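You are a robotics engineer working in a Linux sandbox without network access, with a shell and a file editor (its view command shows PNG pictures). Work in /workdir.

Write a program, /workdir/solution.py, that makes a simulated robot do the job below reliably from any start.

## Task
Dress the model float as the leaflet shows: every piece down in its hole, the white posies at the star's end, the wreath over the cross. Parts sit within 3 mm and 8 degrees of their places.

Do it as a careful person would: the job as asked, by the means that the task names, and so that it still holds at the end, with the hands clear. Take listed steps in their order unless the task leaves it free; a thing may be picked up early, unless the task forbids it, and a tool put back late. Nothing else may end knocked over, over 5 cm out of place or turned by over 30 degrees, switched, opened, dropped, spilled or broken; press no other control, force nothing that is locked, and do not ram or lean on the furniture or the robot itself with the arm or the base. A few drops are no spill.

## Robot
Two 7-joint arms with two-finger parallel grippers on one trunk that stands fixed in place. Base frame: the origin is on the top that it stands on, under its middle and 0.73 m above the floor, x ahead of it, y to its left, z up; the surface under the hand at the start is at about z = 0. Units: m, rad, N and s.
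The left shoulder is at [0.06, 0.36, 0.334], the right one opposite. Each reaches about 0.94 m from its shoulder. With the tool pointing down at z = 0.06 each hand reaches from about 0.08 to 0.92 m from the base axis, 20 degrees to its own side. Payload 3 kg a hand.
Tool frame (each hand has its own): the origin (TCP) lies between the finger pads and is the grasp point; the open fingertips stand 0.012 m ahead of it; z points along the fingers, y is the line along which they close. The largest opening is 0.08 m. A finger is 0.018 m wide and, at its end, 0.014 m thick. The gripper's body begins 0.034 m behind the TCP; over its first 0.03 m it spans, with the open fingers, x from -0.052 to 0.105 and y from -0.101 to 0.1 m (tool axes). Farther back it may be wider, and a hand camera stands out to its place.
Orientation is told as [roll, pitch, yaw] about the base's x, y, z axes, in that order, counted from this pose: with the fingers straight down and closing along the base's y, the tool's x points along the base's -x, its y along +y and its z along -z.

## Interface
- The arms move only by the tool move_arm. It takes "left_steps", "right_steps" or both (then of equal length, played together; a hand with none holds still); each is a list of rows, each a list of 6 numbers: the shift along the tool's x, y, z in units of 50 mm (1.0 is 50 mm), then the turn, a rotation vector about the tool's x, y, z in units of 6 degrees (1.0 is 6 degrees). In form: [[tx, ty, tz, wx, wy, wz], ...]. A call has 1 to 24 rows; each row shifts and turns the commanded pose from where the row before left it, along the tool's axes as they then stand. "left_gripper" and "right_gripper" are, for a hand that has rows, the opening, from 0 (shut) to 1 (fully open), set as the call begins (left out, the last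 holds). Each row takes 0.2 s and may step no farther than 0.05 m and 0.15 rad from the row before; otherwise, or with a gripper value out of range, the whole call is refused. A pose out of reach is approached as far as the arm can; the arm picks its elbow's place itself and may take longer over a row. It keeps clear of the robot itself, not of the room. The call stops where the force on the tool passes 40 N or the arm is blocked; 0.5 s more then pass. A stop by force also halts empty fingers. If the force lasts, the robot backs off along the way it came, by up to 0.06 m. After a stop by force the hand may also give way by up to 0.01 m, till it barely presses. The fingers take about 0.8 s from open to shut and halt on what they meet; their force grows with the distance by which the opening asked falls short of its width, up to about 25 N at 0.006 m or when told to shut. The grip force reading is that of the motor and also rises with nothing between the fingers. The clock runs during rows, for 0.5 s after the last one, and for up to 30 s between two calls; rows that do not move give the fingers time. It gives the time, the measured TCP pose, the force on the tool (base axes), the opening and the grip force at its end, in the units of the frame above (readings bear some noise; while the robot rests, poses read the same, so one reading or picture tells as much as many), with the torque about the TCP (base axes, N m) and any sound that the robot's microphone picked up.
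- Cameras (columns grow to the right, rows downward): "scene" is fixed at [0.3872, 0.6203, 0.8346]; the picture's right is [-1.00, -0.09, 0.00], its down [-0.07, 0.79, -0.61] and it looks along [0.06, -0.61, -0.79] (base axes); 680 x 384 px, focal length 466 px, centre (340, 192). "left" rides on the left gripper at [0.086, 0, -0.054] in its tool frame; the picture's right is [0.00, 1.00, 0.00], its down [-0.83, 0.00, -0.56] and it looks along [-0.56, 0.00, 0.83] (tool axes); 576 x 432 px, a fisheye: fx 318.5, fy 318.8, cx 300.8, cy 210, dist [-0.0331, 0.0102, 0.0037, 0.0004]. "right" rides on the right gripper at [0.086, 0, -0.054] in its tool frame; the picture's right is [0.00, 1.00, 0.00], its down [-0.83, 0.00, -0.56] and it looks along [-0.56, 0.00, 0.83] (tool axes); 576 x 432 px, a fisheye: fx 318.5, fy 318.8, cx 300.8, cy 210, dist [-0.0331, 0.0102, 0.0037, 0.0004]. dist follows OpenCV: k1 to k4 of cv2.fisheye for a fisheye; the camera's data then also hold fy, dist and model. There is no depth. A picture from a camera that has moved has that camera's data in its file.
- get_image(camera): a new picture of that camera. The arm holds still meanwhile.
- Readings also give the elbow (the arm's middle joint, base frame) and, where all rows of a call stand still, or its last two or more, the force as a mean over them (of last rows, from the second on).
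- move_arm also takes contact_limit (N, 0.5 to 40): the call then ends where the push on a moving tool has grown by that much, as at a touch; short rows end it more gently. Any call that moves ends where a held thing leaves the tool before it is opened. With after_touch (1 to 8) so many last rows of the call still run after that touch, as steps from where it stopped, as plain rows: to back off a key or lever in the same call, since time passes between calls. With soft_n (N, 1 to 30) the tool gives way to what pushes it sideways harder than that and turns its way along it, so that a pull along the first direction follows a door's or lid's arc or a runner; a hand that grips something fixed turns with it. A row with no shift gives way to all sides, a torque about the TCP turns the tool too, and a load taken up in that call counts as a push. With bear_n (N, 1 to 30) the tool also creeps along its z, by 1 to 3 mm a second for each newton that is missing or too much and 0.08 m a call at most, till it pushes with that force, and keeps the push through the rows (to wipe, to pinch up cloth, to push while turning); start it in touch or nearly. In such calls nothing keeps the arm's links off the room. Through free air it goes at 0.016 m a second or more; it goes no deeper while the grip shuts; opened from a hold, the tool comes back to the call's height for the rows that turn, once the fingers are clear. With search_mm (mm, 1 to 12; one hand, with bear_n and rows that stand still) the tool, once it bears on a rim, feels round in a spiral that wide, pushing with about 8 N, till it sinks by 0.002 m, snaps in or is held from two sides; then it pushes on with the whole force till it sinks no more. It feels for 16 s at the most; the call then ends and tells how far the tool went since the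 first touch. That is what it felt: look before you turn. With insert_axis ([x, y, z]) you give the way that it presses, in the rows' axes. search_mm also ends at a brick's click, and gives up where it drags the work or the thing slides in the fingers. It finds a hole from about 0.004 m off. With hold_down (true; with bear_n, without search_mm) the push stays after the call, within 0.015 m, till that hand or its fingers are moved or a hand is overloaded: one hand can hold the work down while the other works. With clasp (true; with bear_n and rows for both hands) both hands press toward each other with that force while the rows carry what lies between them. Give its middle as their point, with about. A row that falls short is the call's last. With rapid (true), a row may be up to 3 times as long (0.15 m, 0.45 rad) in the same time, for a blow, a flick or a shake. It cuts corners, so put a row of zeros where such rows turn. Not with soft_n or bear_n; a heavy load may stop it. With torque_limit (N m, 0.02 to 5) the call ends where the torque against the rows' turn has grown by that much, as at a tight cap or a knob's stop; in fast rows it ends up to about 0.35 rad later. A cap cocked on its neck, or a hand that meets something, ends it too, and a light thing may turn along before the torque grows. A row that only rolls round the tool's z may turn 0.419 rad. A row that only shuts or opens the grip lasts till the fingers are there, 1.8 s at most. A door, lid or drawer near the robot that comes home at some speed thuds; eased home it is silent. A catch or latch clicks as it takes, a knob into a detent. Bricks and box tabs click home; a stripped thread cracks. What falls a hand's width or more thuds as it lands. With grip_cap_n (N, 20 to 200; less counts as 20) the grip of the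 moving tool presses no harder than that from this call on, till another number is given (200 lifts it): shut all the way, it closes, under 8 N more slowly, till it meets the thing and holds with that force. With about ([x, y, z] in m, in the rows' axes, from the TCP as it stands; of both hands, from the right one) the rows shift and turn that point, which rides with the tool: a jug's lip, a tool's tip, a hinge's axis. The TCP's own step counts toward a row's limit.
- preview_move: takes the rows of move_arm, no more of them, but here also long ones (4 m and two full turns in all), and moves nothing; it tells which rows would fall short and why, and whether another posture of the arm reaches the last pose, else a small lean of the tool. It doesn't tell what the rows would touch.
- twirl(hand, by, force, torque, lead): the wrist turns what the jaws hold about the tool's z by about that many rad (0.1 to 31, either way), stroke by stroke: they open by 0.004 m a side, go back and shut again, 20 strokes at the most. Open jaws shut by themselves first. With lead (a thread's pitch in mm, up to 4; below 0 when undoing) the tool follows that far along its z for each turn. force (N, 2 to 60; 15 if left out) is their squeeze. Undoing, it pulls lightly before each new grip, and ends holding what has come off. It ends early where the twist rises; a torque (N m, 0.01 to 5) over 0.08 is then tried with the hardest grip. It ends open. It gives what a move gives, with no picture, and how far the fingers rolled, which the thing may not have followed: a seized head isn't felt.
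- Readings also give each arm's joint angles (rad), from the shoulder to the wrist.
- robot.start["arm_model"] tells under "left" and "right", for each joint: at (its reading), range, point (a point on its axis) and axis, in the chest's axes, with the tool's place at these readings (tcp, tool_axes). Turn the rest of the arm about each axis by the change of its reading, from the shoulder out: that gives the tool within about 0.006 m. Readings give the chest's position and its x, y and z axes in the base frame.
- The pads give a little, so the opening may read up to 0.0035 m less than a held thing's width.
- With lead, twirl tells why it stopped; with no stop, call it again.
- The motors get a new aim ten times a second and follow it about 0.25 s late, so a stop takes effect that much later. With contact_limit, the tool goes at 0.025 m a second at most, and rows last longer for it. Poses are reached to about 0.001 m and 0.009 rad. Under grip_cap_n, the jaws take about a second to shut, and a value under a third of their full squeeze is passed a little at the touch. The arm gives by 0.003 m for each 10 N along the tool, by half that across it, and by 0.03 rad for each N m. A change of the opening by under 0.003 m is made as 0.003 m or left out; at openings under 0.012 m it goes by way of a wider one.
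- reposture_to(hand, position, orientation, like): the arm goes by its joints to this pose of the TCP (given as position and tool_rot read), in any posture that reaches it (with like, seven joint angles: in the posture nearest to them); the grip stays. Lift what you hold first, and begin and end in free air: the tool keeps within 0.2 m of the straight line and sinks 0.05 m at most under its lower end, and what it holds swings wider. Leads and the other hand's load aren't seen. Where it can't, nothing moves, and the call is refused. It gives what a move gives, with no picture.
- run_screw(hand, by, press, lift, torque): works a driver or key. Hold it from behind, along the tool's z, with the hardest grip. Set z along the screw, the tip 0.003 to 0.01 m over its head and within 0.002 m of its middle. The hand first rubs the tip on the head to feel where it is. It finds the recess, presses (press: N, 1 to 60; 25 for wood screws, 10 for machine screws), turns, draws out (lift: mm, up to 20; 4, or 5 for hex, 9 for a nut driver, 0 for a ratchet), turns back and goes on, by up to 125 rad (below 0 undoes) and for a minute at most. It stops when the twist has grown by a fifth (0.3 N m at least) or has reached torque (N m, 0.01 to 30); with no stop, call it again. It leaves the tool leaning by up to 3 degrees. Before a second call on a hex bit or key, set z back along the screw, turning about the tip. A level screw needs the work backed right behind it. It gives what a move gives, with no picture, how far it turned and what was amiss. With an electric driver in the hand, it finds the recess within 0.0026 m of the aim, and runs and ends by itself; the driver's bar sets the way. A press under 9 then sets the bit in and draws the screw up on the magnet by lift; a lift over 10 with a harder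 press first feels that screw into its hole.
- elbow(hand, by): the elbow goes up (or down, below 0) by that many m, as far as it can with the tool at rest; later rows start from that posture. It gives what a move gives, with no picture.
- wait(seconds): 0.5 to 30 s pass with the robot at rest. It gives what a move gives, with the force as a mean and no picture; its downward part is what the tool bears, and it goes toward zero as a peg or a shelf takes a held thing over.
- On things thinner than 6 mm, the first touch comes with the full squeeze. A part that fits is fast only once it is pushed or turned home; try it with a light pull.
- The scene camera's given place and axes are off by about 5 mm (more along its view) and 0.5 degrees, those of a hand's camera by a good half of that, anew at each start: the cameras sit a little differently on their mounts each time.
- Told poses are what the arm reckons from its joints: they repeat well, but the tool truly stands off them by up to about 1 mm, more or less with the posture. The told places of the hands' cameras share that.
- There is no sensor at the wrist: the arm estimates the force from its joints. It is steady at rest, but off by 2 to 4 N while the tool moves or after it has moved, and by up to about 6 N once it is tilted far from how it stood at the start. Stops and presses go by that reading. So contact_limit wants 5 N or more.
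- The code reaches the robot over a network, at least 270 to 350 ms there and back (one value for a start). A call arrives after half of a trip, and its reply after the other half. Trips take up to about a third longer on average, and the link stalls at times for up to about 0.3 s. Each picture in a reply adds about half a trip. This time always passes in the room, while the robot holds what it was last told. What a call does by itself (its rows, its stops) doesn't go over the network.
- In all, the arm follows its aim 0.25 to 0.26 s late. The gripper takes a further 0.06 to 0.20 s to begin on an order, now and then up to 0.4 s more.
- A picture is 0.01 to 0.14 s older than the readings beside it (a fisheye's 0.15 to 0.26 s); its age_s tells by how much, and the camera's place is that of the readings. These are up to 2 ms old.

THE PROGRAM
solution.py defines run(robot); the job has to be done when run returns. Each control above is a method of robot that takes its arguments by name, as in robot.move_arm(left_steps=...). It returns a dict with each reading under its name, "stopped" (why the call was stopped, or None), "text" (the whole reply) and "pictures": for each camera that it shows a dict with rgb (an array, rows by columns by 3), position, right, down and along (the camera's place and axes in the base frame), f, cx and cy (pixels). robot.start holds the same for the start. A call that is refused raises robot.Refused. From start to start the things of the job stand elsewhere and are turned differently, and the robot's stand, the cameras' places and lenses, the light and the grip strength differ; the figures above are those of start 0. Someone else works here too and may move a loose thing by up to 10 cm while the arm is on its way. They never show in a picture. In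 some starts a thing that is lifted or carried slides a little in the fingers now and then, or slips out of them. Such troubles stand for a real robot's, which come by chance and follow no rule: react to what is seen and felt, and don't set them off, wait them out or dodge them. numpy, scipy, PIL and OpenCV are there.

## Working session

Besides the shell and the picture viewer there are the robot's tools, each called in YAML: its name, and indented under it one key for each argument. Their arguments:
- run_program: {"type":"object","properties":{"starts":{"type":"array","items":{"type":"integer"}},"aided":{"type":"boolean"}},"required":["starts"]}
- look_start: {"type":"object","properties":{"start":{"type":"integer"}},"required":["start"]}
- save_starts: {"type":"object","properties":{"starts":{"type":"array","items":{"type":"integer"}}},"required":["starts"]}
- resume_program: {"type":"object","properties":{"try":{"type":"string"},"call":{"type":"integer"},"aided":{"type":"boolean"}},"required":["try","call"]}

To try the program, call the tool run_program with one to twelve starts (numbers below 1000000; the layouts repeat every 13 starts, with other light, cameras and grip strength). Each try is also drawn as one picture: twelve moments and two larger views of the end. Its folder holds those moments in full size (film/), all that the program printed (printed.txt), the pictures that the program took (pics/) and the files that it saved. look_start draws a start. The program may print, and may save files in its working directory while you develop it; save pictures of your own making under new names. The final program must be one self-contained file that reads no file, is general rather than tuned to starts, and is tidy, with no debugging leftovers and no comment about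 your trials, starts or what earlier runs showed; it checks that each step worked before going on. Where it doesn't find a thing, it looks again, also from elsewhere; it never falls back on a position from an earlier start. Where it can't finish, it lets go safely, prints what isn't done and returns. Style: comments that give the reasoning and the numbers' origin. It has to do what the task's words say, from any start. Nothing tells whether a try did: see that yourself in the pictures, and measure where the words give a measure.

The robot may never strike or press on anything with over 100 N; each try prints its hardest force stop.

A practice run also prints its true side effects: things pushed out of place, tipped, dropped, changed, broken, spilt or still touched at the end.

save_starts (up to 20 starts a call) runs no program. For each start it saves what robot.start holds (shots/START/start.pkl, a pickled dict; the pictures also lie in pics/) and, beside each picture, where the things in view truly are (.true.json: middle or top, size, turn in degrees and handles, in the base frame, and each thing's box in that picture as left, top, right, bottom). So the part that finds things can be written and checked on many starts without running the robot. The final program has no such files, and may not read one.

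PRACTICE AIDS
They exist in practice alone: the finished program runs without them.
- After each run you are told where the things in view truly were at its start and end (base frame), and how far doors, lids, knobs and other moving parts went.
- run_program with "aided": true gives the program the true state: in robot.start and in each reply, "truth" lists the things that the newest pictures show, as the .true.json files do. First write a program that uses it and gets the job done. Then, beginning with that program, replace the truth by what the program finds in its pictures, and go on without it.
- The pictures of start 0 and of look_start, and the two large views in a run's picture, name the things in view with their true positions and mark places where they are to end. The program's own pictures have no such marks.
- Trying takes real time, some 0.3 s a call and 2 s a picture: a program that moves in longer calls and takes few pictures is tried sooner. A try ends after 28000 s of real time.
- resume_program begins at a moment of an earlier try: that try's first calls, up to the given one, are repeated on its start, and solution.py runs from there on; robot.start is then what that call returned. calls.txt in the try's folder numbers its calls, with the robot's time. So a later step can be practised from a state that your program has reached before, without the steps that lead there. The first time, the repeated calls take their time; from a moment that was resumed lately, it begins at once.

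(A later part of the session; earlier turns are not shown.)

```bash
cd /workdir && cat src/45_clearance.py dev/hook.py dev/r2.py dev/lg.sh build.sh dev/sub.py
```

```text
# ---------------------------------------------------------------- keeping clear

class Heights:
    """The height of everything over a square of the table.

    A hand that is clear of it can come straight down, and go straight up again.
    """

    def __init__(self, things, middle, half, cell):
        self.corner, self.cell, self.grown = np.asarray(middle[:2]) - half, cell, {}
        self.map = np.zeros((int(2 * half / cell),) * 2, np.float32)
        for thing in things:
            corners = (carry(thing.T, thing.model.corners)[:, :2] - self.corner) / cell
            low, high = (np.clip(v, 0, len(self.map)).astype(int) for v in (corners.min(0), corners.max(0) + 2))
            cells = np.mgrid[low[0]:high[0], low[1]:high[1]].reshape(2, -1).T
            for part in np.array_split(cells, 1 + len(cells) * len(thing.model.planes) // 1000000):
                at = tuple(part.T)
                self.map[at] = np.maximum(self.map[at], thing.model.tops(thing.T, self.corner + part * cell))

    def widened(self, margin):
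        """The map with everything grown sideways by the margin, or shrunk if that is below 0."""
        reach = int(round(margin / self.cell))
        if reach not in self.grown:
            x, y = np.mgrid[-abs(reach):abs(reach) + 1, -abs(reach):abs(reach) + 1]
            disc = (np.hypot(x, y) <= abs(reach) + 0.3).astype(np.uint8)
            self.grown[reach] = (cv2.dilate if reach > 0 else cv2.erode)(self.map, disc)
        return self.grown[reach]

    def at_least(self, heights):
        higher = copy.copy(self)
        higher.map, higher.grown = np.maximum(self.map, heights), {}
        return higher

    def along(self, way):
        """The map of the highest thing that is passed on this way from each place."""
        x, y = np.round(way[:2] / self.cell).astype(int).tolist()
        reach = max(abs(x), abs(y))
        line = cv2.line(np.zeros((2 * reach + 1,) * 2, np.uint8), (reach, reach), (reach + y, reach + x), 1)
        return self.at_least(cv2.dilate(self.map, line))

    def cells(self, points):
        cells = np.clip((points[..., :2] - self.corner) / self.cell + 0.5, 0, len(self.map) - 1).astype(np.int32)
        return cells[..., 0], cells[..., 1]

    def room(self, points, margin):
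        """How high the points stand over all that lies within the margin of them sideways."""
        return points[..., 2] - self.widened(margin)[self.cells(points)]

    def apart(self, points, height):
        """How far the points lie, sideways, from all that reaches this height."""
        return cv2.distanceTransform((self.map < height).astype(np.uint8), cv2.DIST_L2, 5)[self.cells(points)] * self.cell


def table_map(things):
    """A coarse map of all that the arms can reach. The robot itself keeps off its stand."""
    return Heights([thing for thing in things if thing.kind != "stand"], (0.3, 0), 0.8, 5 * MM)


def spot_map(things, middle):
    """A fine map, wide enough for a leaning hand."""
    return Heights([KEEP_OUT, *things], middle, 0.24, MM)


def spread_over(solid, spacing):
    """Points on a convex solid's edges and faces, about `spacing` mm apart."""
    hull, points = ConvexHull(solid[1]), []
    for a, b, c in hull.points[hull.simplices]:
        n = int(max(np.linalg.norm(b - a), np.linalg.norm(c - a), np.linalg.norm(c - b)) / spacing * 2) + 1
        i, j = np.triu_indices(n + 1)
        points.append(a + np.outer(i, b - a) / n + np.outer(n - j, c - a) / n)
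    points = np.vstack(points)
    points = points[np.argsort(-np.linalg.norm(points - hull.points.mean(0), axis=1))]
    return points[np.unique(np.floor(points / spacing + 0.5), axis=0, return_index=True)[1]] * MM


# Points on the hand: close together near the fingertips, wider apart farther back.
FINGER = np.vstack([spread_over(solid, 3) for solid in gripper_solids(0)[3:6]])
BODY = np.vstack([spread_over(solid, spacing) for solid, spacing in zip(gripper_solids(0)[6:], (6, 5, 6, 5, 16, 25))])
BODY = BODY[(BODY[:, 2] > -70 * MM) | (np.arange(len(BODY)) % 3 == 0)]
ROUGH_HAND = np.vstack([spread_over(solid, 22) for solid in gripper_solids(OPEN)])
OPEN_HAND = Model(gripper_solids(OPEN), spacing=None)
# The robot's own guard lets no hand into this space round its stand, as preview_move tells.
KEEP_OUT = Thing("guard", Model(STAND_SOLIDS + [lathe("robot", [(0, r), (top, r)], (60, y), 24)
                                                for y in (-360, 360) for r, top in ((104, 153), (68, 390))], spacing=None), np.eye(4))
KEEP_OUT_MAP = table_map([KEEP_OUT])
TALLEST = 0.27  # the leaflet and the cross on the float are 0.263 m high
UNSEEN = table_map([]).at_least(TALLEST)
MARGINS = np.array([1, 2, 3, 4.5, 6, 9]) * MM


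def fingers(opening, every=1):
    """Points on both fingers, for one opening or for each of several."""
    side = FINGER[::every] + np.multiply.outer(opening, (0, 0.5, 0))[..., None, :]
    return np.concatenate([side, side * (1, -1, 1)], -2)


def clearance(heights, tools, openings):
    """For each tool pose, the widest of MARGINS that the hand keeps from everything, or 0.

    Fingertips may come within a millimetre of what is under them: heights are the best known sizes.
    """
    kept, openings = np.zeros(len(tools)), np.broadcast_to(openings, len(tools))
    alive = np.flatnonzero(heights.room(carry(tools, BODY[::9]), MARGINS[0]).min(1) > 0)
    for part in np.array_split(alive, 1 + len(alive) // 100):
        body, tips = (carry(tools[part], points).astype(np.float32) for points in (BODY, fingers(openings[part])))
        for margin in MARGINS:
            clear = heights.room(body, margin).min(1) > min(margin, 6 * MM)
            clear &= heights.room(tips, margin).min(1) > MM
            part, body, tips = part[clear], body[clear], tips[clear]
            kept[part] = margin
    return kept


def leaning(numbers):
    """The hand's axes from the first three numbers of each row: its lean about x and y, and its heading."""
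    return rot(numbers[:, :3] * (1, 1, 0)) @ rot(numbers[:, :3] * UP) @ FINGERS_DOWN


def best_of(merit_of, low, high, count=40):
    """Rows of numbers within the bounds, and their merits: the best of many random ones, each bettered in ever smaller steps."""
    low, high = np.array(low), np.array(high)
    rows = RANDOM.uniform(low, high, (2400, len(low)))
    rows = rows[np.argsort(-np.concatenate([merit_of(part) for part in np.array_split(rows, 6)]))[:count]]
    for spread in 0.09 * 0.78 ** np.arange(10):
        change = RANDOM.normal(size=(10, *rows.shape)) * spread * np.minimum(high - low, 2)
        change[0] = 0
        tries = np.clip(rows + change, low, high)
        merits = merit_of(tries.reshape(-1, len(low))).reshape(10, -1)
        rows = tries[merits.argmax(0), np.arange(count)]
    return rows, merits.max(0)

# ---- dev hook
import pickle as _pk, time as _tm, sys as _sys, builtins as _bi, functools as _ft
np.set_printoptions(precision=2,suppress=True,linewidth=220)
_log=open('log.txt','w',buffering=1)
def log(*a): _bi.print(*a,file=_log)
def print(*a):
    _bi.print(f'[{_N[0]}]',*[str(x)[:130] for x in a]); log('PRINT',*a); _SB[0]+=str(a[0]).startswith('Setback')
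    if _SB[0]>=CAP[0] and str(a[0]).startswith('Setback'): raise Abort
_order=Arm.order; _look=Arm.look; _N=[0,0]; _J=[None]; _TR=[None]
def _o(self,control,**k):
    if self.readings['t']>CAP[1]: raise Abort
    _N[0]+=1
    try: st=_order(self,control,**k)
    except Hitch as e: log(f'    [{_N[0]}] REFUSED',self.side,control,self.joints.round(1),np.round(k.get('like',0),1),str(e)[-90:]); raise
    r=self.readings
    if 'like' in k and np.abs(self.joints-k['like']).max()>.1: log('    OTHER POSTURE',self.joints.round(2),np.round(k['like'],2))
    if st and self.load and 'left the tool' in st: _N[0]+=1
    rows=k.get(self.side+'_steps',[]); opt={a.replace(self.side+'_','')[:4]:(round(b,2) if isinstance(b,float) else b) for a,b in k.items() if not a.endswith('_steps') and a not in('like','position','orientation','hand','insert_axis')}
    log(f"    [{_N[0]}] t{r['t']:.0f} {self.side[0]} {control[:4]} n{len(rows)}",*[f'{a}={b}' for a,b in opt.items()],(self.tool[:3,3]*1e3).round(1),'q',self.joints.round(1),'F',self.reading('force').round(0),'w%.1f'%(self.width*1e3),(st or '')[:110].replace('the force on the tool changed by as much as was asked','TOUCH').split(';')[0], r['text'][r['text'].find('search'):][:200] if 'search_mm' in k else '', 'SOUND '+str(r.get('sound')) if r.get('sound') else '')
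    return st
def _l(self,*a,**k):
    _N[0]+=1; _N[1]+=1; r=self.robot.get_image
    class P:
        def get_image(s,**kw):
            x=r(**kw); p=dict(x['pictures'][self.side]); p['reading']={a:b for a,b in self.readings.items() if a not in('pictures','truth','arm_model','text')}; p['truth']=_TR[0]=x.get('truth'); p['mount']=self.mount.copy(); p['white']=self.white.copy(); p['side']=self.side
            p['load']=None if self.load is None else (self.load.kind,self.load.T,self.load.gripped)
            S=_J[0].scene; p['things']=[(t.kind,t.T,t.slack is FLAT) for t in S.things] if S else []
            q=dict(p); q['rgb']=cv2.imencode('.png',np.asarray(p['rgb']))[1]; _pk.dump(q,open('v%03d.pkl'%_N[1],'wb')); return x
    keep=self.robot; self.robot=P()
    try: v=_look(self,*a,**k)
    finally: self.robot=keep
    v.name='v%03d'%_N[1]; log(f'    [{_N[0]}] look',self.side,v.name); return v
_follow=Arm.follow
def _fo(self,goals,*a,**k):
    if k.get('preview',True):
        rb=self.robot
        class P:
            Refused=rb.Refused
            def __getattr__(s,n): return getattr(rb,n)
            def preview_move(s,**kw):
                _N[0]+=1; r=rb.preview_move(**kw)
                if 'every row is in reach' not in r['text']: log(f'    [{_N[0]}] PREVIEW',r['text'][:330])
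                return r
        self.robot=P()
        try: return _follow(self,goals,*a,**k)
        finally: self.robot=rb
    return _follow(self,goals,*a,**k)
Arm.follow=_fo
_fp=find_path
def find_path(arm,q,heights):
    try: return _fp(arm,q,heights)
    except Hitch: log('    NOPATH',arm.side,arm.joints.round(1),q.round(1)); raise
class Abort(BaseException): pass
CAP=[14,3000]; _SB=[0]
Arm.order=_o; Arm.look=_l
_NAME={id(m):k for k,m in [*MODELS.items(),('float',FLOAT),('board',BOARD),('leaflet',LEAFLET)]}
_fit=Fit.__init__
def _f(self,model,T,views,*a,**k):
    _fit(self,model,T,views,*a,**k)
    f=_sys._getframe(1); who=f.f_code.co_name
    if who=='fit': who=f.f_back.f_code.co_name
    if who in('rate','<genexpr>') or self.count==0: return
    c=spot(self.T,model.centre); d=(c-spot(T,model.centre))*1e3; tr=''
    for t in _TR[0] or []:
        if _NAME[id(model)].split()[-1] in t['name'] and np.linalg.norm(c-t['centre'])<.02: tr='true-err %s'%((c-t['centre'])*1e3).round(1)
    log(f'      fit {who} {_NAME[id(model)]} n{self.count} s{self.support:.2f} w{self.weakest:.2f} d{d.round(1)} r{(turn_of(self.T[:3,:3]@T[:3,:3].T)/DEG).round(1)}',tr)
Fit.__init__=_f
def _d(x):
    if isinstance(x,Pick): return f"<{x.piece.kind} {(x.piece.centre*1e3).round()} {x.arm.side} {x.site.role}{x.site.height*1e3:.0f} m{x.margin*1e3:.1f} tilt{angle(x.tool[:3,2],-UP)/DEG:.0f} op{x.opening*1e3:.0f} sk{angle(squareness(x.site,x.piece.T[:3,:3],x.tool[:3,:3]),x.tool[:3,1])/DEG:.0f} ptilt{angle(x.piece.T[:3,2],UP)/DEG:.0f}>"
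    if isinstance(x,Push): return f"<PUSH {x.piece.kind} {(x.piece.centre*1e3).round()} {x.arm.side} by {(x.stroke*1e3).round()} z{x.tool[2,3]*1e3:.0f} op{x.opening*1e3:.0f} merit{x.merit:.1f}>"
    if isinstance(x,Arm): return x.side
    if isinstance(x,Place): return f'{x.kind}@{(x.T[:2,3]*1e3).round()}'
    if isinstance(x,np.ndarray) and x.shape==(3,): return str((x*1e3).round())
    if isinstance(x,Thing): return f'{x.kind}{(x.centre*1e3).round()}'
    return ''
def _wrap(name):
    fn=getattr(Job,name,None)
    if fn is None: return
    def w(self,*a,**k):
        _J[0]=self; t=_tm.process_time()
        if name not in('choose_pick','choose_push','find_load','run'): log('>',name,*map(_d,a))
        r=fn(self,*a,**k)
        if name=='run': import resource; print('END cpu %.0f rss %d MB t %.0f'%(_tm.process_time(),resource.getrusage(0).ru_maxrss/1024,self.arms[0].readings['t']))
        if name=='search': S=self.scene; log('  searched: missing',{k:S.missing(k) for k in MODELS if S.missing(k)},[_d(p)+('' if p.slack is FLAT else 'FREE')+' %.2f'%p.support for p in S.loose if np.linalg.norm(p.centre-a[0])<.1])
        if name in('choose_pick','choose_push'): log('  chose',_d(r),'%.1fs'%(_tm.process_time()-t))
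        if name=='find_load': L=a[0].load; log('      load',L.kind,(L.T[:3,3]*1e3).round(1),L.T[:3,2].round(3),'s%.2f'%L.support)
        if name=='tune': log('  mount',(a[0].mount[:3,3]*1e3).round(1),(turn_of(a[0].mount[:3,:3])/DEG).round(2))
        if name=='survey':
            S=self.scene; log('  scene float',(S.float.T[:2,3]*1e3).round(),round(np.arctan2(S.float.T[1,0],S.float.T[0,0])/DEG,1),'boards',len(S.boards),'seated',len(S.seated),'missing',{k:S.missing(k) for k in MODELS if S.missing(k)},'odd',[_d(p)+('' if p.slack is FLAT else 'FREE') for p in S.loose if p.T[2,2]<.99],'cpu %.0f'%(_tm.process_time()-t))
        return r
    setattr(Job,name,w)
for _n in 'run survey tune choose_pick take hand_over seat find_load lay_down push search choose_push choose_clearing inspect'.split(): _wrap(_n)
_run=run
def run(robot):
    try: _run(robot)
    except Abort: _bi.print('ABORTED at',_N[0],'t',_J[0].arms[0].readings['t'],'seated',len(_J[0].scene.seated))
ROUNDS=1; CAP[:]=[8,900]
_due=Job.due
_KEEP=[PLACES[0],PLACES[1],PLACES[2]]+[p for p in PLACES if p.on is PLACES[2]]+PLACES[-2:]
Job.due=lambda self,step:[p for p in _due(self,step) if p in _KEEP]
#!/bin/bash
# brief log: steps, prints, stops
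grep -E '^>|PRINT|scene|search|stopped|SOUND' runs/$1/log.txt | cut -c1-${2:-150} | awk '!(p==$0){print} {p=$0}'
#!/bin/bash
cd /workdir; cat src/[0-9]*.py > lib.py
if [ "$1" = final ]; then cp lib.py solution.py; elif [ -n "$1" ]; then cat lib.py dev/hook.py > solution.py; [ -f "$1" ] && cat "$1" >> solution.py; fi; true
def sub(f,a,b,n=1):
    f='/workdir/'+f; s=open(f).read(); assert s.count(a)>=1,(f,a); open(f,'w').write(s.replace(a,b) if n==0 else s.replace(a,b,n))
def cut(f,a,b,new=''):
    f='/workdir/'+f; s=open(f).read(); i=s.index(a); j=s.index(b,i) if b else len(s); open(f,'w').write(s[:i]+new+s[j:])
```

```bash
cd /workdir && cat src/30_seeing.py dev/util.py dev/sim.py dev/ov.py
```

```text
# ---------------------------------------------------------------- cameras

def gripper_solids(opening):
    """The hand in its tool frame (mm): the robot's data sheet, and side views of one hand by the other."""
    half = opening / MM / 2
    # Each finger's sections, from its tip back: z, half its width, and its inner and outer face from the pad.
    sections = [((12, 9, 0, 14), (-8, 9, 0, 14)), ((-8, 9, 6, 15), (-18, 10, 6, 21)),
                ((-18, 10, 6, 21), (-28, 10.5, 6, 26.5), (-34, 10.5, 6, 26.5))]
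    fingers = [("robot", np.array([(x, s * (half + y), z) for z, width, *faces in part for x in (-width, width) for y in faces]))
               for s in (-1, 1) for part in sections]
    return fingers + [
        ("robot", np.vstack([loft("robot", [(-34, 18.5, 96), (-41, 20, 101), (-95, 21, 104)])[1],
                             lathe("robot", [(-108, 32)])[1]])),                 # palm
        box("robot", (-53, -20), 19, (-92, -48)),                                # the box on its back
        ("robot", np.array([(x, y, z) for x, z in ((98, -46), (111, -66), (86, -84), (72, -63)) for y in (-15, 15)], float)),  # camera
        ("robot", np.array([(x, y, z + t) for x, z in ((28, -98), (80, -70)) for y, t in four(7, 8)], float)),  # its stalk
        box("robot", 20, 95, (-140, -108)),                                      # the wrist's handle
        lathe("robot", [(-265, 47), (-108, 47)], sides=8)]                       # wrist


# The camera in the tool frame, from the data sheet: its axes are the picture's right, its down and its view.
CAMERA = pose((0.086, 0, -0.054), rot(turn_of([[0, -0.83, -0.56], [1, 0, 0], [0, -0.56, 0.83]])))


class View:
    """One picture with its fisheye camera."""

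    def __init__(self, picture, mount, white, tool, opening, robot_parts=()):
        self.rgb = np.asarray(picture["rgb"])
        axes = np.array([picture["right"], picture["down"], picture["along"]]).T
        self.told = pose(picture["position"], rot(turn_of(axes)))
        self.focal = float(picture["f"]), float(picture["fy"])
        self.middle = float(picture["cx"]), float(picture["cy"])
        self.dist = [float(k) for k in picture["dist"]]
        self.mount, self.white = mount, white  # the arm's own arrays, so what is learnt later holds here too
        self.tool, self.opening, self.robot_parts = tool, opening, list(robot_parts)
        self.smooth = cv2.GaussianBlur(self.rgb.astype(np.float32), (0, 0), 0.6)

    @property
    def camera(self):
        """The told pose, set right by what is known of the mount's error."""
        return self.told @ self.mount

    @property
    def eye(self):
        return self.camera[:3, 3]

    def bend(self, theta):
        t2, k = theta * theta, self.dist
        return 1 + t2 * (k[0] + t2 * (k[1] + t2 * (k[2] + t2 * k[3])))

    def project(self, points):
        camera = self.camera
        return np.stack(self.image_of(*np.moveaxis((points - camera[:3, 3]) @ camera[:3, :3], -1, 0)), -1)

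    def image_of(self, x, y, z):
        """Column and row of a point given in the camera's axes."""
        r = np.sqrt(x * x + y * y) + 1e-12
        theta = np.minimum(np.arctan2(r, z), 1.4)
        scale = theta * self.bend(theta) / r
        return x * scale * self.focal[0] + self.middle[0], y * scale * self.focal[1] + self.middle[1]

    def slopes(self, points):
        """Pixels per metre of a point's movement along each base axis: n x 2 x 3."""
        moved = self.project(points[:, None] + np.eye(3) * 1e-5)
        return np.swapaxes(moved - self.project(points)[:, None], 1, 2) / 1e-5

    def rays(self, pixels):
        m = (pixels - self.middle) / self.focal
        theta = reach = np.hypot(m[..., 0], m[..., 1]) + 1e-12
        for _ in range(4):
            theta = reach / self.bend(theta)
        local = np.concatenate([m * (np.sin(theta) / reach)[..., None], np.cos(theta)[..., None]], -1)
        return local @ self.camera[:3, :3].T

    def inside(self, pixels, border=3):
        return ((pixels > border) & (pixels < np.array(self.rgb.shape[1::-1]) - 1 - border)).all(-1)

    def behind_hand(self, rays, margin):
        """How far the rays go till they meet this camera's own fingers or palm, grown by the margin."""
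        origin, rays = spot(inv(self.tool), self.eye), (rays @ self.tool[:3, :3]).astype(np.float32) + 1e-9
        depth = np.full(len(rays), np.inf)
        for _, corners in gripper_solids(self.opening)[:6] + [box("robot", 21, 103, (-60, -35))]:
            a = (corners.min(0) * MM - margin - origin).astype(np.float32) / rays
            b = (corners.max(0) * MM + margin - origin).astype(np.float32) / rays
            enter, leave = np.minimum(a, b).max(1), np.maximum(a, b).min(1)
            depth = np.where((enter < leave) & (enter > 0), np.minimum(depth, enter), depth)
        return depth


# ---------------------------------------------------------------- fitting outlines

# How far a fit may move a thing (three shifts, three turns) that rests on a known level, and one that leans on something.
FLAT = np.array([4 * MM, 4 * MM, 1e-6, 1e-6, 1e-6, 10 * DEG])
FREE = np.array([4 * MM] * 3 + [10 * DEG] * 3)


class Thing:
    def __init__(self, kind, model, T, slack=FLAT):
        self.kind, self.model, self.T, self.slack = kind, model, T, slack

    @property
    def centre(self):
        return spot(self.T, self.model.centre)


def outline(view, model, T, others, step):
    """Points (model frame) where the picture must show an edge, with the edge's normal and its roughness in pixels."""
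    eye = view.eye
    a, b, n1, n2, rough = np.swapaxes(model.edges, 0, 1)
    to_eye = spot(inv(T), eye) - a
    front1, front2 = (n1 * to_eye).sum(1) > 0, (n2 * to_eye).sum(1) > 0
    drawn = (front1 != front2) | (front1 & ((n1 * n2).sum(1) < 0.75))
    a, b, rough = a[drawn], b[drawn], rough[drawn, 0]
    length = np.linalg.norm(view.project(carry(T, a)) - view.project(carry(T, b)), axis=1)
    count = np.where(length > 0.7, np.ceil(np.minimum(length, 600) / step), 0).astype(int)
    edge = np.repeat(np.arange(len(a)), count)
    share = (np.arange(len(edge)) - np.repeat(np.cumsum(count) - count, count) + 0.5) / count[edge]
    points = a[edge] + (b - a)[edge] * share[:, None]
    pixels = view.project(carry(T, points))
    along = unit(view.project(carry(T, points + unit(b - a)[edge] * 1e-4)) - pixels)
    keep = view.inside(pixels, 5)
    points, pixels, normals, rough = points[keep], pixels[keep], along[keep, ::-1] * (1, -1), rough[edge[keep]]
    # An edge shows where the two sides of it differ and nothing lies in front of it.
    reach = np.linalg.norm(carry(T, points) - eye, axis=1)
    rays = view.rays(np.vstack([pixels - 0.6 * normals, pixels + 0.6 * normals]))
    depth, material = (v.reshape(2, -1) for v in model.cast(T, eye, rays))
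    far = np.minimum(depth, 9)
    keep = (material[0] != material[1]) | (np.abs(far[0] - far[1]) > 5 * MM)
    keep &= (far.max(0) > 0.99 * reach - MM) & (far.min(0) < 1.01 * reach + MM)
    points, pixels, normals, reach, rough = points[keep], pixels[keep], normals[keep], reach[keep], rough[keep]
    rays = view.rays(np.vstack([pixels - 2 * normals, pixels + 2 * normals]))
    cover = view.behind_hand(rays, 1.2 * MM)
    for other in [*others, *view.robot_parts]:
        cover = np.minimum(cover, other.model.cast(other.T, eye, rays)[0] + 3 * MM)
    keep = np.flatnonzero(cover.reshape(2, -1).min(0) > reach)
    keep = keep[np.unique(np.floor(pixels[keep] / (0.6 * step)), axis=0, return_index=True)[1]]
    return points[keep], normals[keep], (rough * view.focal[0] / reach)[keep]


def find_edges(view, pixels, normals, spread):
    """The offset along each normal to the likeliest colour step within its spread, and how clear that step is (0 to 1)."""
    offsets = np.arange(-2 * spread.max() - 2.5, 2 * spread.max() + 2.6, 0.5)
    along = normals[:, ::-1] * (1, -1)
    line = pixels[:, None] + normals[:, None] * offsets[:, None]
    colour = sum(cv2.remap(view.smooth, (line + side * along[:, None]).astype(np.float32), None, cv2.INTER_CUBIC,
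                           borderMode=cv2.BORDER_REPLICATE) for side in (-1, 0, 1)) / 3
    step = np.linalg.norm(colour[:, 2:] - colour[:, :-2], axis=2)
    before, here, after = step[:, :-2], step[:, 1:-1], step[:, 2:]
    # A step of 10 grey levels a pixel stands well over the grain; stronger ones aren't better.
    clear = here ** 2 / (here ** 2 + 10.0 ** 2)
    far = np.abs(offsets[2:-2]) / spread[:, None]
    merit = clear * here ** 0.3 * np.exp(-0.5 * far ** 2) * ((here >= before) & (here > after) & (far < 3.5))
    at = np.arange(len(pixels)), merit.argmax(1)
    peak = 0.25 * (after - before)[at] / np.maximum((2 * here - before - after)[at], 1e-6)
    return offsets[2:-2][at[1]] + np.clip(peak, -0.25, 0.25), clear[at] * (merit[at] > 0)


def edge_equations(view, points, normals, rough, spread):
    """For outline points in the base frame: their misses, how clear they are, and the misses' slopes with a shift.

    A miss counts in pixels on a smooth edge, and in as much more as a rough one may stand off.
    """
    grain = np.hypot(1, rough)
    miss, clear = find_edges(view, view.project(points), normals, np.hypot(spread, rough))
    return miss / grain, clear, np.einsum("ni,nij->nj", normals, view.slopes(points)) / grain[:, None]


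def weight_of(clear):
    """Errors along one outline go together, so a view counts as some 40 points of half a pixel."""
    return clear * min(1.0, 40 / len(clear)) / 0.5 ** 2


def solve_robustly(rows, miss, weight, prior, offset, spread):
    """The step that best removes the misses, with far-off ones discounted."""
    step = np.zeros(len(prior))
    for scale in (2.0, 1.0, 0.6, 0.6):
        w = weight / (1 + ((miss - rows @ step) / (scale * spread)) ** 2) ** 2
        information = rows.T @ (rows * w[:, None]) + np.diag(prior ** -2.0)
        step = np.linalg.solve(information, rows.T @ (w * miss) - offset / prior ** 2)
    return step


class Fit:
    """The pose at which a model's outline best matches the views.

    The model may leave T by about `slack`: three shifts and three turns in `frame`.
    `support` is the share of the outline that lies on an edge in the pictures, and `weakest`
    that share among the edges that face the worst way: a box that slid along its side keeps the others.
    """

    def __init__(self, model, T, views, slack, frame=None, others=(), spreads=(4, 2, 1.2, 1)):
        frame = pose(spot(T, model.centre)) if frame is None else frame
        self.T, self.support, self.weakest, self.count = T, 0.0, 1.0, 0
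        moved = np.zeros(6)
        step = 3 if model.radius < 0.1 else 7
        for spread in spreads:
            parts = []
            for view in views:
                points, normals, rough = outline(view, model, self.T, others, step)
                if len(points) >= 8:
                    points = carry(self.T, points)
                    miss, clear, slope = edge_equations(view, points, normals, rough, spread)
                    lever = np.cross(points - spot(frame, moved[:3]), slope)
                    parts.append((np.hstack([slope @ frame[:3, :3], lever @ frame[:3, :3]]), miss, weight_of(clear), clear))
            if not parts:
                return
            rows, miss, weight, clear = (np.concatenate(part) for part in zip(*parts))
            change = solve_robustly(rows, miss, weight, slack, moved, spread)
            moved = moved + change
            self.T = frame @ pose(moved[:3], rot(moved[3:])) @ inv(frame) @ T
        on_edge = clear * np.exp(-0.5 * (miss - rows @ change) ** 2)
        facing_way = (unit(rows[:, :2]) @ rot(np.outer(np.arange(0, 180, 15) * DEG, UP))[:, :2, 0].T) ** 4
        self.support, self.count = on_edge.mean(), len(miss)
        self.weakest = ((on_edge @ facing_way + 6) / (facing_way.sum(0) + 6)).min()  # under six points prove nothing


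def calibrate(thing, views, mount, others=()):
    """Find a camera's mount error (changed in place) together with the pose of a thing on the table."""
    prior = np.array([4 * MM] * 3 + [0.5 * DEG] * 3 + [0.1, 0.1, 0.3])
    for spread in (6, 4, 3, 2, 1.5, 1, 1):
        parts = []
        for view in views:
            points, normals, rough = outline(view, thing.model, thing.T, others, 5)
            if len(points) >= 30:
                points, axes = carry(thing.T, points), view.camera[:3, :3]
                miss, clear, slope = edge_equations(view, points, normals, rough, spread)
                yaw = np.cross(points - thing.T[:3, 3], slope)[:, 2:]
                parts.append((np.hstack([-slope @ axes, -np.cross(points - view.eye, slope) @ axes, slope[:, :2], yaw]),
                              miss, 4 * weight_of(clear)))
        if not parts:
            return
        rows, miss, weight = (np.concatenate(part) for part in zip(*parts))
        offset = np.r_[mount[:3, 3], turn_of(mount[:3, :3]), 0, 0, 0]
        change = solve_robustly(rows, miss, weight, prior, offset, spread)
        mount[:] = mount @ pose(change[:3], rot(change[3:6]))
        thing.T = pose(thing.T[:3, 3] + (*change[6:8], 0), rot(UP * change[8]) @ thing.T[:3, :3])

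from lib import *
import pickle,glob,time,json
np.set_printoptions(precision=2,suppress=True,linewidth=200)
def load(f): return pickle.load(open(f,'rb'))
def toolpose(r,h): return pose(r[h+'_position'],Rotation.from_euler('xyz',r[h+'_tool_rot']).as_matrix()@FINGERS_DOWN)
def mkview(f,h,mount):
    p=load(f); v=View(p,mount,np.ones(3),toolpose(p['reading'],h),p['reading'][h+'_width']); v.name=f.split('/')[-1][:-4]; v.p=p; return v
def draw(view,things,S=3,crop=None,others=True):
    im=cv2.resize(view.rgb[:,:,::-1],None,fx=S,fy=S,interpolation=cv2.INTER_CUBIC)
    for t in things:
        P,N,_=outline(view,t.model,t.T,[o for o in things if o is not t] if others else [],3 if t.model.radius<.1 else 6)
        for u in view.project(carry(t.T,P)): cv2.circle(im,tuple(int(x) for x in ((u+.5)*S-.5)*16),16,(255,0,0) if t.model.radius<.1 else (255,0,255),-1,cv2.LINE_AA,4)
    if crop is not None:
        c,w,h=crop; u=((view.project(np.array(c))+.5)*S).astype(int); im=cv2.copyMakeBorder(im,h,h,w,w,0); u=np.clip(u,0,np.array(im.shape[1::-1])-[2*w,2*h]); im=im[u[1]+h//2:u[1]+h//2+h,u[0]+w//2:u[0]+w//2+w]
    return im
def sheet(ims,cols,out='pics/a.png'):
    H=max(i.shape[0] for i in ims);W=max(i.shape[1] for i in ims)
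    o=np.zeros((H*((len(ims)+cols-1)//cols),W*cols,3),np.uint8)
    for k,i in enumerate(ims): o[H*(k//cols):H*(k//cols)+i.shape[0],W*(k%cols):W*(k%cols)+i.shape[1]]=i
    cv2.imwrite(out,o)
SURV={int(d.split('start')[1]):d for d in sorted(glob.glob('runs/007_*')+glob.glob('runs/008_*'))}
def truth(s):
    T={}
    for c in ('scene','left','right'):
        for t in json.load(open(f'shots/{s}/pics/000_{c}.true.json'))['things']: T[(t['name'],tuple(t['centre']))]=t
    return list(T.values())
def yaw(T): return np.degrees(np.arctan2(T[1,0],T[0,0]))
def ortho(view,T,model,z0,z1,half,S=8):
    # picture of the plane through the axis, facing the camera
    e=spot(inv(T),view.eye); u=unit(np.cross([0,0,1],e))
    zz=np.arange(z1,z0,-1/S); xx=np.arange(-half,half,1/S)
    P=(xx[None,:,None]*u+zz[:,None,None]*UP)*MM
    px=view.project(carry(T,P.reshape(-1,3))).reshape(len(zz),len(xx),2).astype(np.float32)
    im=cv2.remap(view.rgb[:,:,::-1],px,None,cv2.INTER_CUBIC)
    pts,_,_=outline(view,model,T,[],1)
    n=np.cross(u,UP); t=(0-e@n)/((pts-e)@n); Q=(e+(pts-e)*t[:,None])/MM
    for q in Q: cv2.circle(im,(int((q@u+half)*S),int((z1-q[2])*S)),1,(255,0,0),-1)
    for z in range(int(z0)//10*10+10,int(z1),10):
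        y=int((z1-z)*S); cv2.line(im,(0,y),(12,y),(0,255,255),1); cv2.putText(im,str(z),(12,y+4),0,.4,(0,255,255),1)
    for x in range(-half//5*5,half,5): X=int((x+half)*S); cv2.line(im,(X,0),(X,10 if x%10 else 20),(0,255,255),1)
    return im
def surv(s,hands=('right','left')):
    C=load('dev/cal.pkl')[s]
    return [mkview(f,h,C[h][0]) for h in hands for f in sorted(glob.glob(f'{SURV[s]}/{h[0]}?.pkl'))],C[hands[0]][1]
def orthophoto(v,z,x0,x1,y0,y1,S):
    xs=np.arange(x1,x0,-1e-3/S); ys=np.arange(y1,y0,-1e-3/S)
    P=np.stack([*np.meshgrid(xs,ys,indexing='ij'),np.full((len(xs),len(ys)),z)],-1)
    return cv2.remap(v.rgb[:,:,::-1],v.project(P).astype(np.float32),None,cv2.INTER_CUBIC)
def plan(v,T,z,hx,hy,S=3,grid=20):
    xs=np.arange(-hx,hx,1/S); ys=np.arange(hy,-hy,-1/S)
    X,Y=np.meshgrid(xs,ys); P=np.stack([X,Y,np.full(X.shape,z)],-1)*MM
    im=cv2.remap(v.rgb[:,:,::-1],v.project(carry(T,P.reshape(-1,3))).reshape(*X.shape,2).astype(np.float32),None,cv2.INTER_CUBIC)
    for x in range(-(hx//grid)*grid,hx,grid):
        cv2.putText(im,str(x),(int((x+hx)*S)-8,12),0,.35,(0,255,255))
        for y in range(-(hy//grid)*grid,hy,grid): cv2.circle(im,(int((x+hx)*S),int((hy-y)*S)),1,(255,255,0),-1)
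    for y in range(-(hy//grid)*grid,hy,grid): cv2.putText(im,str(y),(0,int((hy-y)*S)+4),0,.35,(0,255,255))
    return im
def rv(run,n):
    p=load(f'runs/{run}/v%03d.pkl'%n); p['rgb']=cv2.imdecode(p['rgb'],1); h=p['side']
    o='left' if h=='right' else 'right'; v=View(p,p['mount'],p.get('white',np.ones(3)),toolpose(p['reading'],h),p['reading'][h+'_width'],[Thing('hand',Model(gripper_solids(p['reading'][o+'_width']),spacing=None),toolpose(p['reading'],o))]); v.p=p; v.name='v%03d'%n; v.side=h; return v
def label(im,t): im=np.ascontiguousarray(im); cv2.putText(im,t,(4,16),0,.55,(0,255,255),2); return im
def show(run,ns,cols=4,S=.75): sheet([label(cv2.resize(rv(run,n).rgb[:,:,::-1],None,fx=S,fy=S),str(n)) for n in ns],cols)
KIND={'gilt candlestick':'candlestick','little lantern':'lantern','brass knocker':'knocker','white posy':'white posy','pink posy':'pink posy','little taper':'taper','wooden cross':'cross','yellow wreath':'wreath'}
def tthing(t):
    if t['name']=='model float': return Thing('float',FLOAT,flat_pose(*t['centre'][:2],0,t['yaw']*DEG))
    m=MODELS[KIND[t['name']]]; A=rot(UP*t['yaw']*DEG)@rot((t['tilt']*DEG,0,0)); return Thing(KIND[t['name']],m,pose(t['centre']-A@m.centre,A))
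ALL={**MODELS,'float':FLOAT,'board':BOARD,'leaflet':LEAFLET,'stand':STAND}
def things_of(v): return [Thing(k,ALL[k],T,FLAT if f else FREE) for k,T,f in v.p['things']]
def over(run,n,S=2,nxt=True):
    v=rv(run,n); src=v
    if nxt:
        try: src=rv(run,n+1)
        except Exception: pass
    th=[t for t in things_of(src) if t.kind not in('stand',)]
    if v.p['load']: k,T,G=(src.p['load'] if src.p['load'] and src.side==v.side else v.p['load']); th.append(Thing(k,MODELS[k],v.tool@T))
    return label(draw(v,th,S),str(n))
class Rb: pass
def job_at(run,n,s=None):
    v=rv(run,n); s=int(run.split('start')[1])%13 if s is None else s
    r=Rb(); r.start=load(f'shots/{s}/start.pkl'); J=Job(r); J.arms[0].readings.update(v.p['reading'])
    S=Scene.__new__(Scene); th=things_of(v); S.arms=J.arms; g=lambda k:[t for t in th if t.kind==k]
    S.stand,S.float,S.boards,S.leaflet=g('stand')[0],g('float')[0],g('board'),(g('leaflet')+[None])[0]
    S.table=load(f'/tmp/prep{22 if s==9 else s}.pkl')[0].table; S.loose=[]; S.seated={}
    for t in th:
        if t.kind in MODELS:
            pl=[p for p in PLACES if p.kind==t.kind and sits_at(t.kind,t.T,S.goal(p),.003)]
            if pl: S.seated[pl[0]]=t
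            else: S.loose.append(t)
    J.scene=S
    if v.p['load']:
        k,T,G=v.p['load']; a=[a for a in J.arms if a.side==v.side][0]; a.load=Load(Thing(k,MODELS[k],a.tool@T),a.tool,SITES[k][0],SITES[k][0].opening); a.load.T=T; a.load.gripped=G
    return J,v
def desc(p): return f"{p.arm.side[0]} {p.site.role}{p.site.height*1e3:.0f} m{p.margin*1e3:.1f} tilt{np.degrees(angle(p.tool[:3,2],-UP)):.0f} pitch{np.degrees(angle(p.tool[:3,2],-p.piece.T[:3,2])):.0f}"
# kinematic fake robot on the saved scenes: python -m dev.sim starts
from dev.f3 import *
import lib
class Fake:
    class Refused(Exception): pass
    def __init__(s,J): s.J=J; s.A={a.side:a for a in J.arms}; s.t=0; s.n=0; s.gap=9; s.next=0; s.room=9; s.rep=0
    def roll(s,k):
        side='left' if 'left_steps' in k else 'right'; a=s.A[side]; T=a.tool; q=a.joints; Q=[]; ok=True
        rows=k[side+'_steps']; assert 1<=len(rows)<=24
        for r in rows:
            r=np.array(r); assert np.linalg.norm(r[:3])<=1.0001 and np.linalg.norm(r[3:])*6*DEG<=.15
            T=T@pose(r[:3]*.05,rot(r[3:]*6*DEG)); q,sp=a.solve(T[None],q,5); q=q[0]; Q.append(q); ok&=sp[0]>=0
        return a,T,np.array(Q),ok
    def preview_move(s,**k): s.t+=.35; return {'text':'ok' if s.roll(k)[3] else 'short by'}
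    def done(s,a,T,Q):
        g=gap_between(a,Q,a.other.joints[None]).min()
        if not s.handing and g<.01: print('   GAP %.3f'%g,a.side,(T[:3,3]*1e3).round())
        put(a,T,Q[-1]); s.n+=1; return {'stopped':None,'t':s.t}
    handing=False
    def move_arm(s,**k):
        a,T,Q,ok=s.roll(k); s.t+=.85+.2*len(Q)*(2 if 'contact_limit' in k else 1)
        if not ok: print('   SHORT')
        g=k.get(a.side+'_gripper')
        if g is not None: a.readings[a.side+'_width']=g*OPEN if g>0 else s.next
        return s.done(a,T,Q)
    def reposture_to(s,hand,position,like,orientation):
        a=s.A[hand]; T=pose(position,Rotation.from_euler('xyz',orientation).as_matrix()@FINGERS_DOWN); s.t+=1+1.55*np.abs(a.joints-like).max(); s.rep+=1
        return s.done(a,T,np.linspace(a.joints,like,20))
class V:
    def __init__(s): s.robot_parts=[]
class F:
    def __init__(s,model,T,views,slack,frame=None,others=(),spreads=()):
        s.T=T; s.support=s.weakest=.8; s.count=100
        if slack is FIRM: s.T=frame@pose(RANDOM.normal(size=3)*(.7*MM,.4*MM,0))@inv(frame)@T
        elif model.radius<.1 and slack is not SETTLED: s.T=shifted(T,RANDOM.normal(size=3)*(.3*MM,.3*MM,0))
lib.Fit=F
def look(a): a.robot.t+=1.2; return V()
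Arm.look=look
def survey(J):
    for arm in J.arms:
        for x,y,h,l in SWEEP[arm.side]:
            try: J.look_at(arm,(x,y,0),h*DEG,l,.39,UNSEEN)
            except Hitch as e: print('   survey',e)
    for arm in J.arms[::-1]:
        if not arm.calibrated: J.tune(arm,[])
    J.sure=True
Job.survey=survey; lib.calibrate=lambda *a:None; lib.Backdrop=lambda *a:None
def find_pieces(S,b,guesses=()):
    for p in guesses:
        P=p.T; R=min(p.model.rests[1:],key=lambda R:abs(R[2,2]-P[2,2])); R=flat_pose(0,0,0,np.arctan2(P[1,2],P[0,2])-np.arctan2(R[1,2],R[0,2]))@R
        c=p.centre*(1,1,0); S.loose.append(Thing(p.kind,p.model,shifted(R,c+UP*S.level(c)))); print('   LAID/PUSHED',p.kind,(c*1e3).round(),'tilt %.0f'%(angle(R[:3,2],UP)/DEG))
Scene.find_pieces=find_pieces
_c=Job.close_on
def c(J,arm,piece,site,op): arm.robot.next=site.width; _c(J,arm,piece,site,op); arm.robot.next=0
Job.close_on=c
_h=Job.hand_over
def h(J,g,*a): g.robot.handing=True; print('   handover',g.load.kind,g.side); _h(J,g,*a); g.robot.handing=False
Job.hand_over=h
def simulate(s,edit=None):
    J=job_of(s); R=Fake(J); t0=time.process_time()
    if edit: edit(J.scene)
    for k in MODELS:
        if J.scene.missing(k): print(s,'missing',k)
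    for a in J.arms: a.robot=R; a.readings.update({k:v for k,v in load(f'shots/{s}/start.pkl').items() if k.startswith(a.side)})
    print('start',s); J.run(); print(s,'robot t %.0f calls %d repostures %d cpu %.0f'%(R.t,R.n,R.rep,time.process_time()-t0),flush=True)
if __name__=='__main__':
    for s in list(map(int,sys.argv[1:])) or STARTS: simulate(s)
from dev.util import *
import sys
run=sys.argv[1]; ns=[int(a) for a in sys.argv[2:]]
S=1.5 if len(ns)<=4 else 1
sheet([over(run,n,S) for n in ns],2 if len(ns)<=4 else 3)
```

```bash
cd /workdir && ls runs | tail -20; ls runs/016_start0 | head -20; grep -n -E 'knocker' runs/016_start0/log.txt | head -60 | cut -c1-200
```

```text
008_start6
008_start7
008_start8
009_start3
009_start9
010_start7
011_start7
012_start12
013_start12
014_start12
015_start0
015_start10
015_start12
015_start2
015_start5
015_start8
016_start0
016_start3
016_start7
016_start8
calls.txt
film
film.png
log.txt
pics
printed.txt
solution.py
v001.pkl
v002.pkl
v003.pkl
v004.pkl
v005.pkl
v006.pkl
v007.pkl
v008.pkl
v009.pkl
v010.pkl
v011.pkl
v012.pkl
v013.pkl
71:  chose <knocker [629. -66.  28.] right head23 m9.0 tilt0 op19 sk0 ptilt0> 1.5s
72:> take <knocker [629. -66.  28.] right head23 m9.0 tilt0 op19 sk0 ptilt0> 
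84:      fit measure knocker n124 s0.67 w0.69 d[-0.8 -0.   0. ] r[ 0.  -0.   0.5] true-err [ 1.3  1.7 -1. ]
85:  chose <knocker [630. -66.  28.] right head23 m9.0 tilt0 op19 sk0 ptilt0> 0.6s
95:      fit measure knocker n150 s0.66 w0.67 d[-0.2  0.2 -0. ] r[-0.  -0.  -0.2] true-err [ 1.   2.2 -1. ]
100:      fit find_load knocker n106 s0.64 w0.65 d[ 0.8  1.  -0. ] r[0.  0.  0.7] true-err [ 0.4  1.7 -0.8]
101:      load knocker [ 0.5 -1.3 23.3] [ 0.  0. -1.] s0.64
102:> seat right knocker@[   0. -127.] 
214:  chose <knocker [635. -67.  28.] right head23 m9.0 tilt0 op19 sk0 ptilt0> 0.7s
215:> take <knocker [635. -67.  28.] right head23 m9.0 tilt0 op19 sk0 ptilt0> 
225:      fit measure knocker n121 s0.69 w0.71 d[-0.8  0.3  0. ] r[-0.   0.  -0.4] true-err [ 0.6  2.1 -1. ]
226:  chose <knocker [632. -65.  28.] right head23 m9.0 tilt0 op19 sk0 ptilt0> 0.6s
236:      fit measure knocker n151 s0.63 w0.65 d[-0.3  0.1 -0. ] r[-0.  -0.   0.1] true-err [ 0.4  2.3 -1. ]
241:      fit find_load knocker n104 s0.39 w0.36 d[0.1 0.7 0. ] r[ 0. -0.  1.] true-err [-0.8  1.4 -0.1]
242:      load knocker [ 0.4 -0.6 22.7] [-0.  0. -1.] s0.39
248:      fit find_load knocker n105 s0.76 w0.73 d[0.6 1.7 0. ] r[-0.   0.   0.7] true-err [-0.   1.9 -1. ]
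249:      load knocker [ 1.  -1.8 22.7] [-0.  0. -1.] s0.76
271:  searched: missing {} ['knocker[ 550. -417.   20.]FREE 0.70']
272:  chose <knocker [ 550. -417.   20.] right head23 m9.0 tilt1 op19 sk0 ptilt1> 0.5s
273:> take <knocker [ 550. -417.   20.] right head23 m9.0 tilt1 op19 sk0 ptilt1> 
286:      fit measure knocker n313 s0.75 w0.75 d[-0.4 -0.4 -0.4] r[-0.6  0.8  0.2] true-err [ 1.3  1.8 -1.2]
287:  chose <knocker [ 549. -417.   20.] right head23 m9.0 tilt2 op19 sk0 ptilt2> 0.5s
293:      fit measure knocker n457 s0.74 w0.73 d[0.1 0.  0.3] r[0.8 0.8 0. ] true-err [ 1.4  1.8 -1. ]
298:      fit find_load knocker n101 s0.72 w0.68 d[ 0.3  1.  -0. ] r[ 0.  -0.  -0.2] true-err [ 1.6  1.6 -0.2]
299:      load knocker [-0.7  0.7 22.9] [-0.  0. -1.] s0.72
300:> seat right knocker@[   0. -127.] 
305:      fit find_load knocker n107 s0.74 w0.66 d[2.  0.5 0.1] r[ 0.1 -0.1  0.3] true-err [ 0.9  2.1 -0.7]
306:      load knocker [ 1.1 -1.8 22.9] [-0.  0. -1.] s0.74
312:      fit find_load knocker n106 s0.40 w0.37 d[ 0.8  0.  -0. ] r[ 0.  -0.   1.7] true-err [-0.8  0.8 -0.6]
313:      load knocker [ 0.  -1.9 21.8] [ 0.07  0.01 -1.  ] s0.73
318:      fit find_load knocker n106 s0.59 w0.55 d[-0.1 -0.4 -0. ] r[ 0.1 -0.  -0.8] true-err [ 0.6  1.7 -0.4]
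319:      load knocker [ 0.3 -1.6 21.8] [ 0.07  0.01 -1.  ] s0.59
324:      fit find_load knocker n109 s0.52 w0.57 d[ 0.1 -0.  -0. ] r[ 0.1 -0.1 -1.8] true-err [1.1 2.3 0.1]
325:      load knocker [ 0.1 -1.9 21.8] [ 0.07  0.01 -1.  ] s0.52
329:      fit seat knocker n157 s0.58 w0.59 d[ 0.3  0.4 -0. ] r[0.  0.  0.1] true-err [ 0.7  2.1 -1. ]
594:      fit inspect knocker n231 s0.48 w0.46 d[ 0.7 -0.  -1.5] r[ 0.4 -2.2  0.6] true-err [ 0.5  2.2 -2.5]
```

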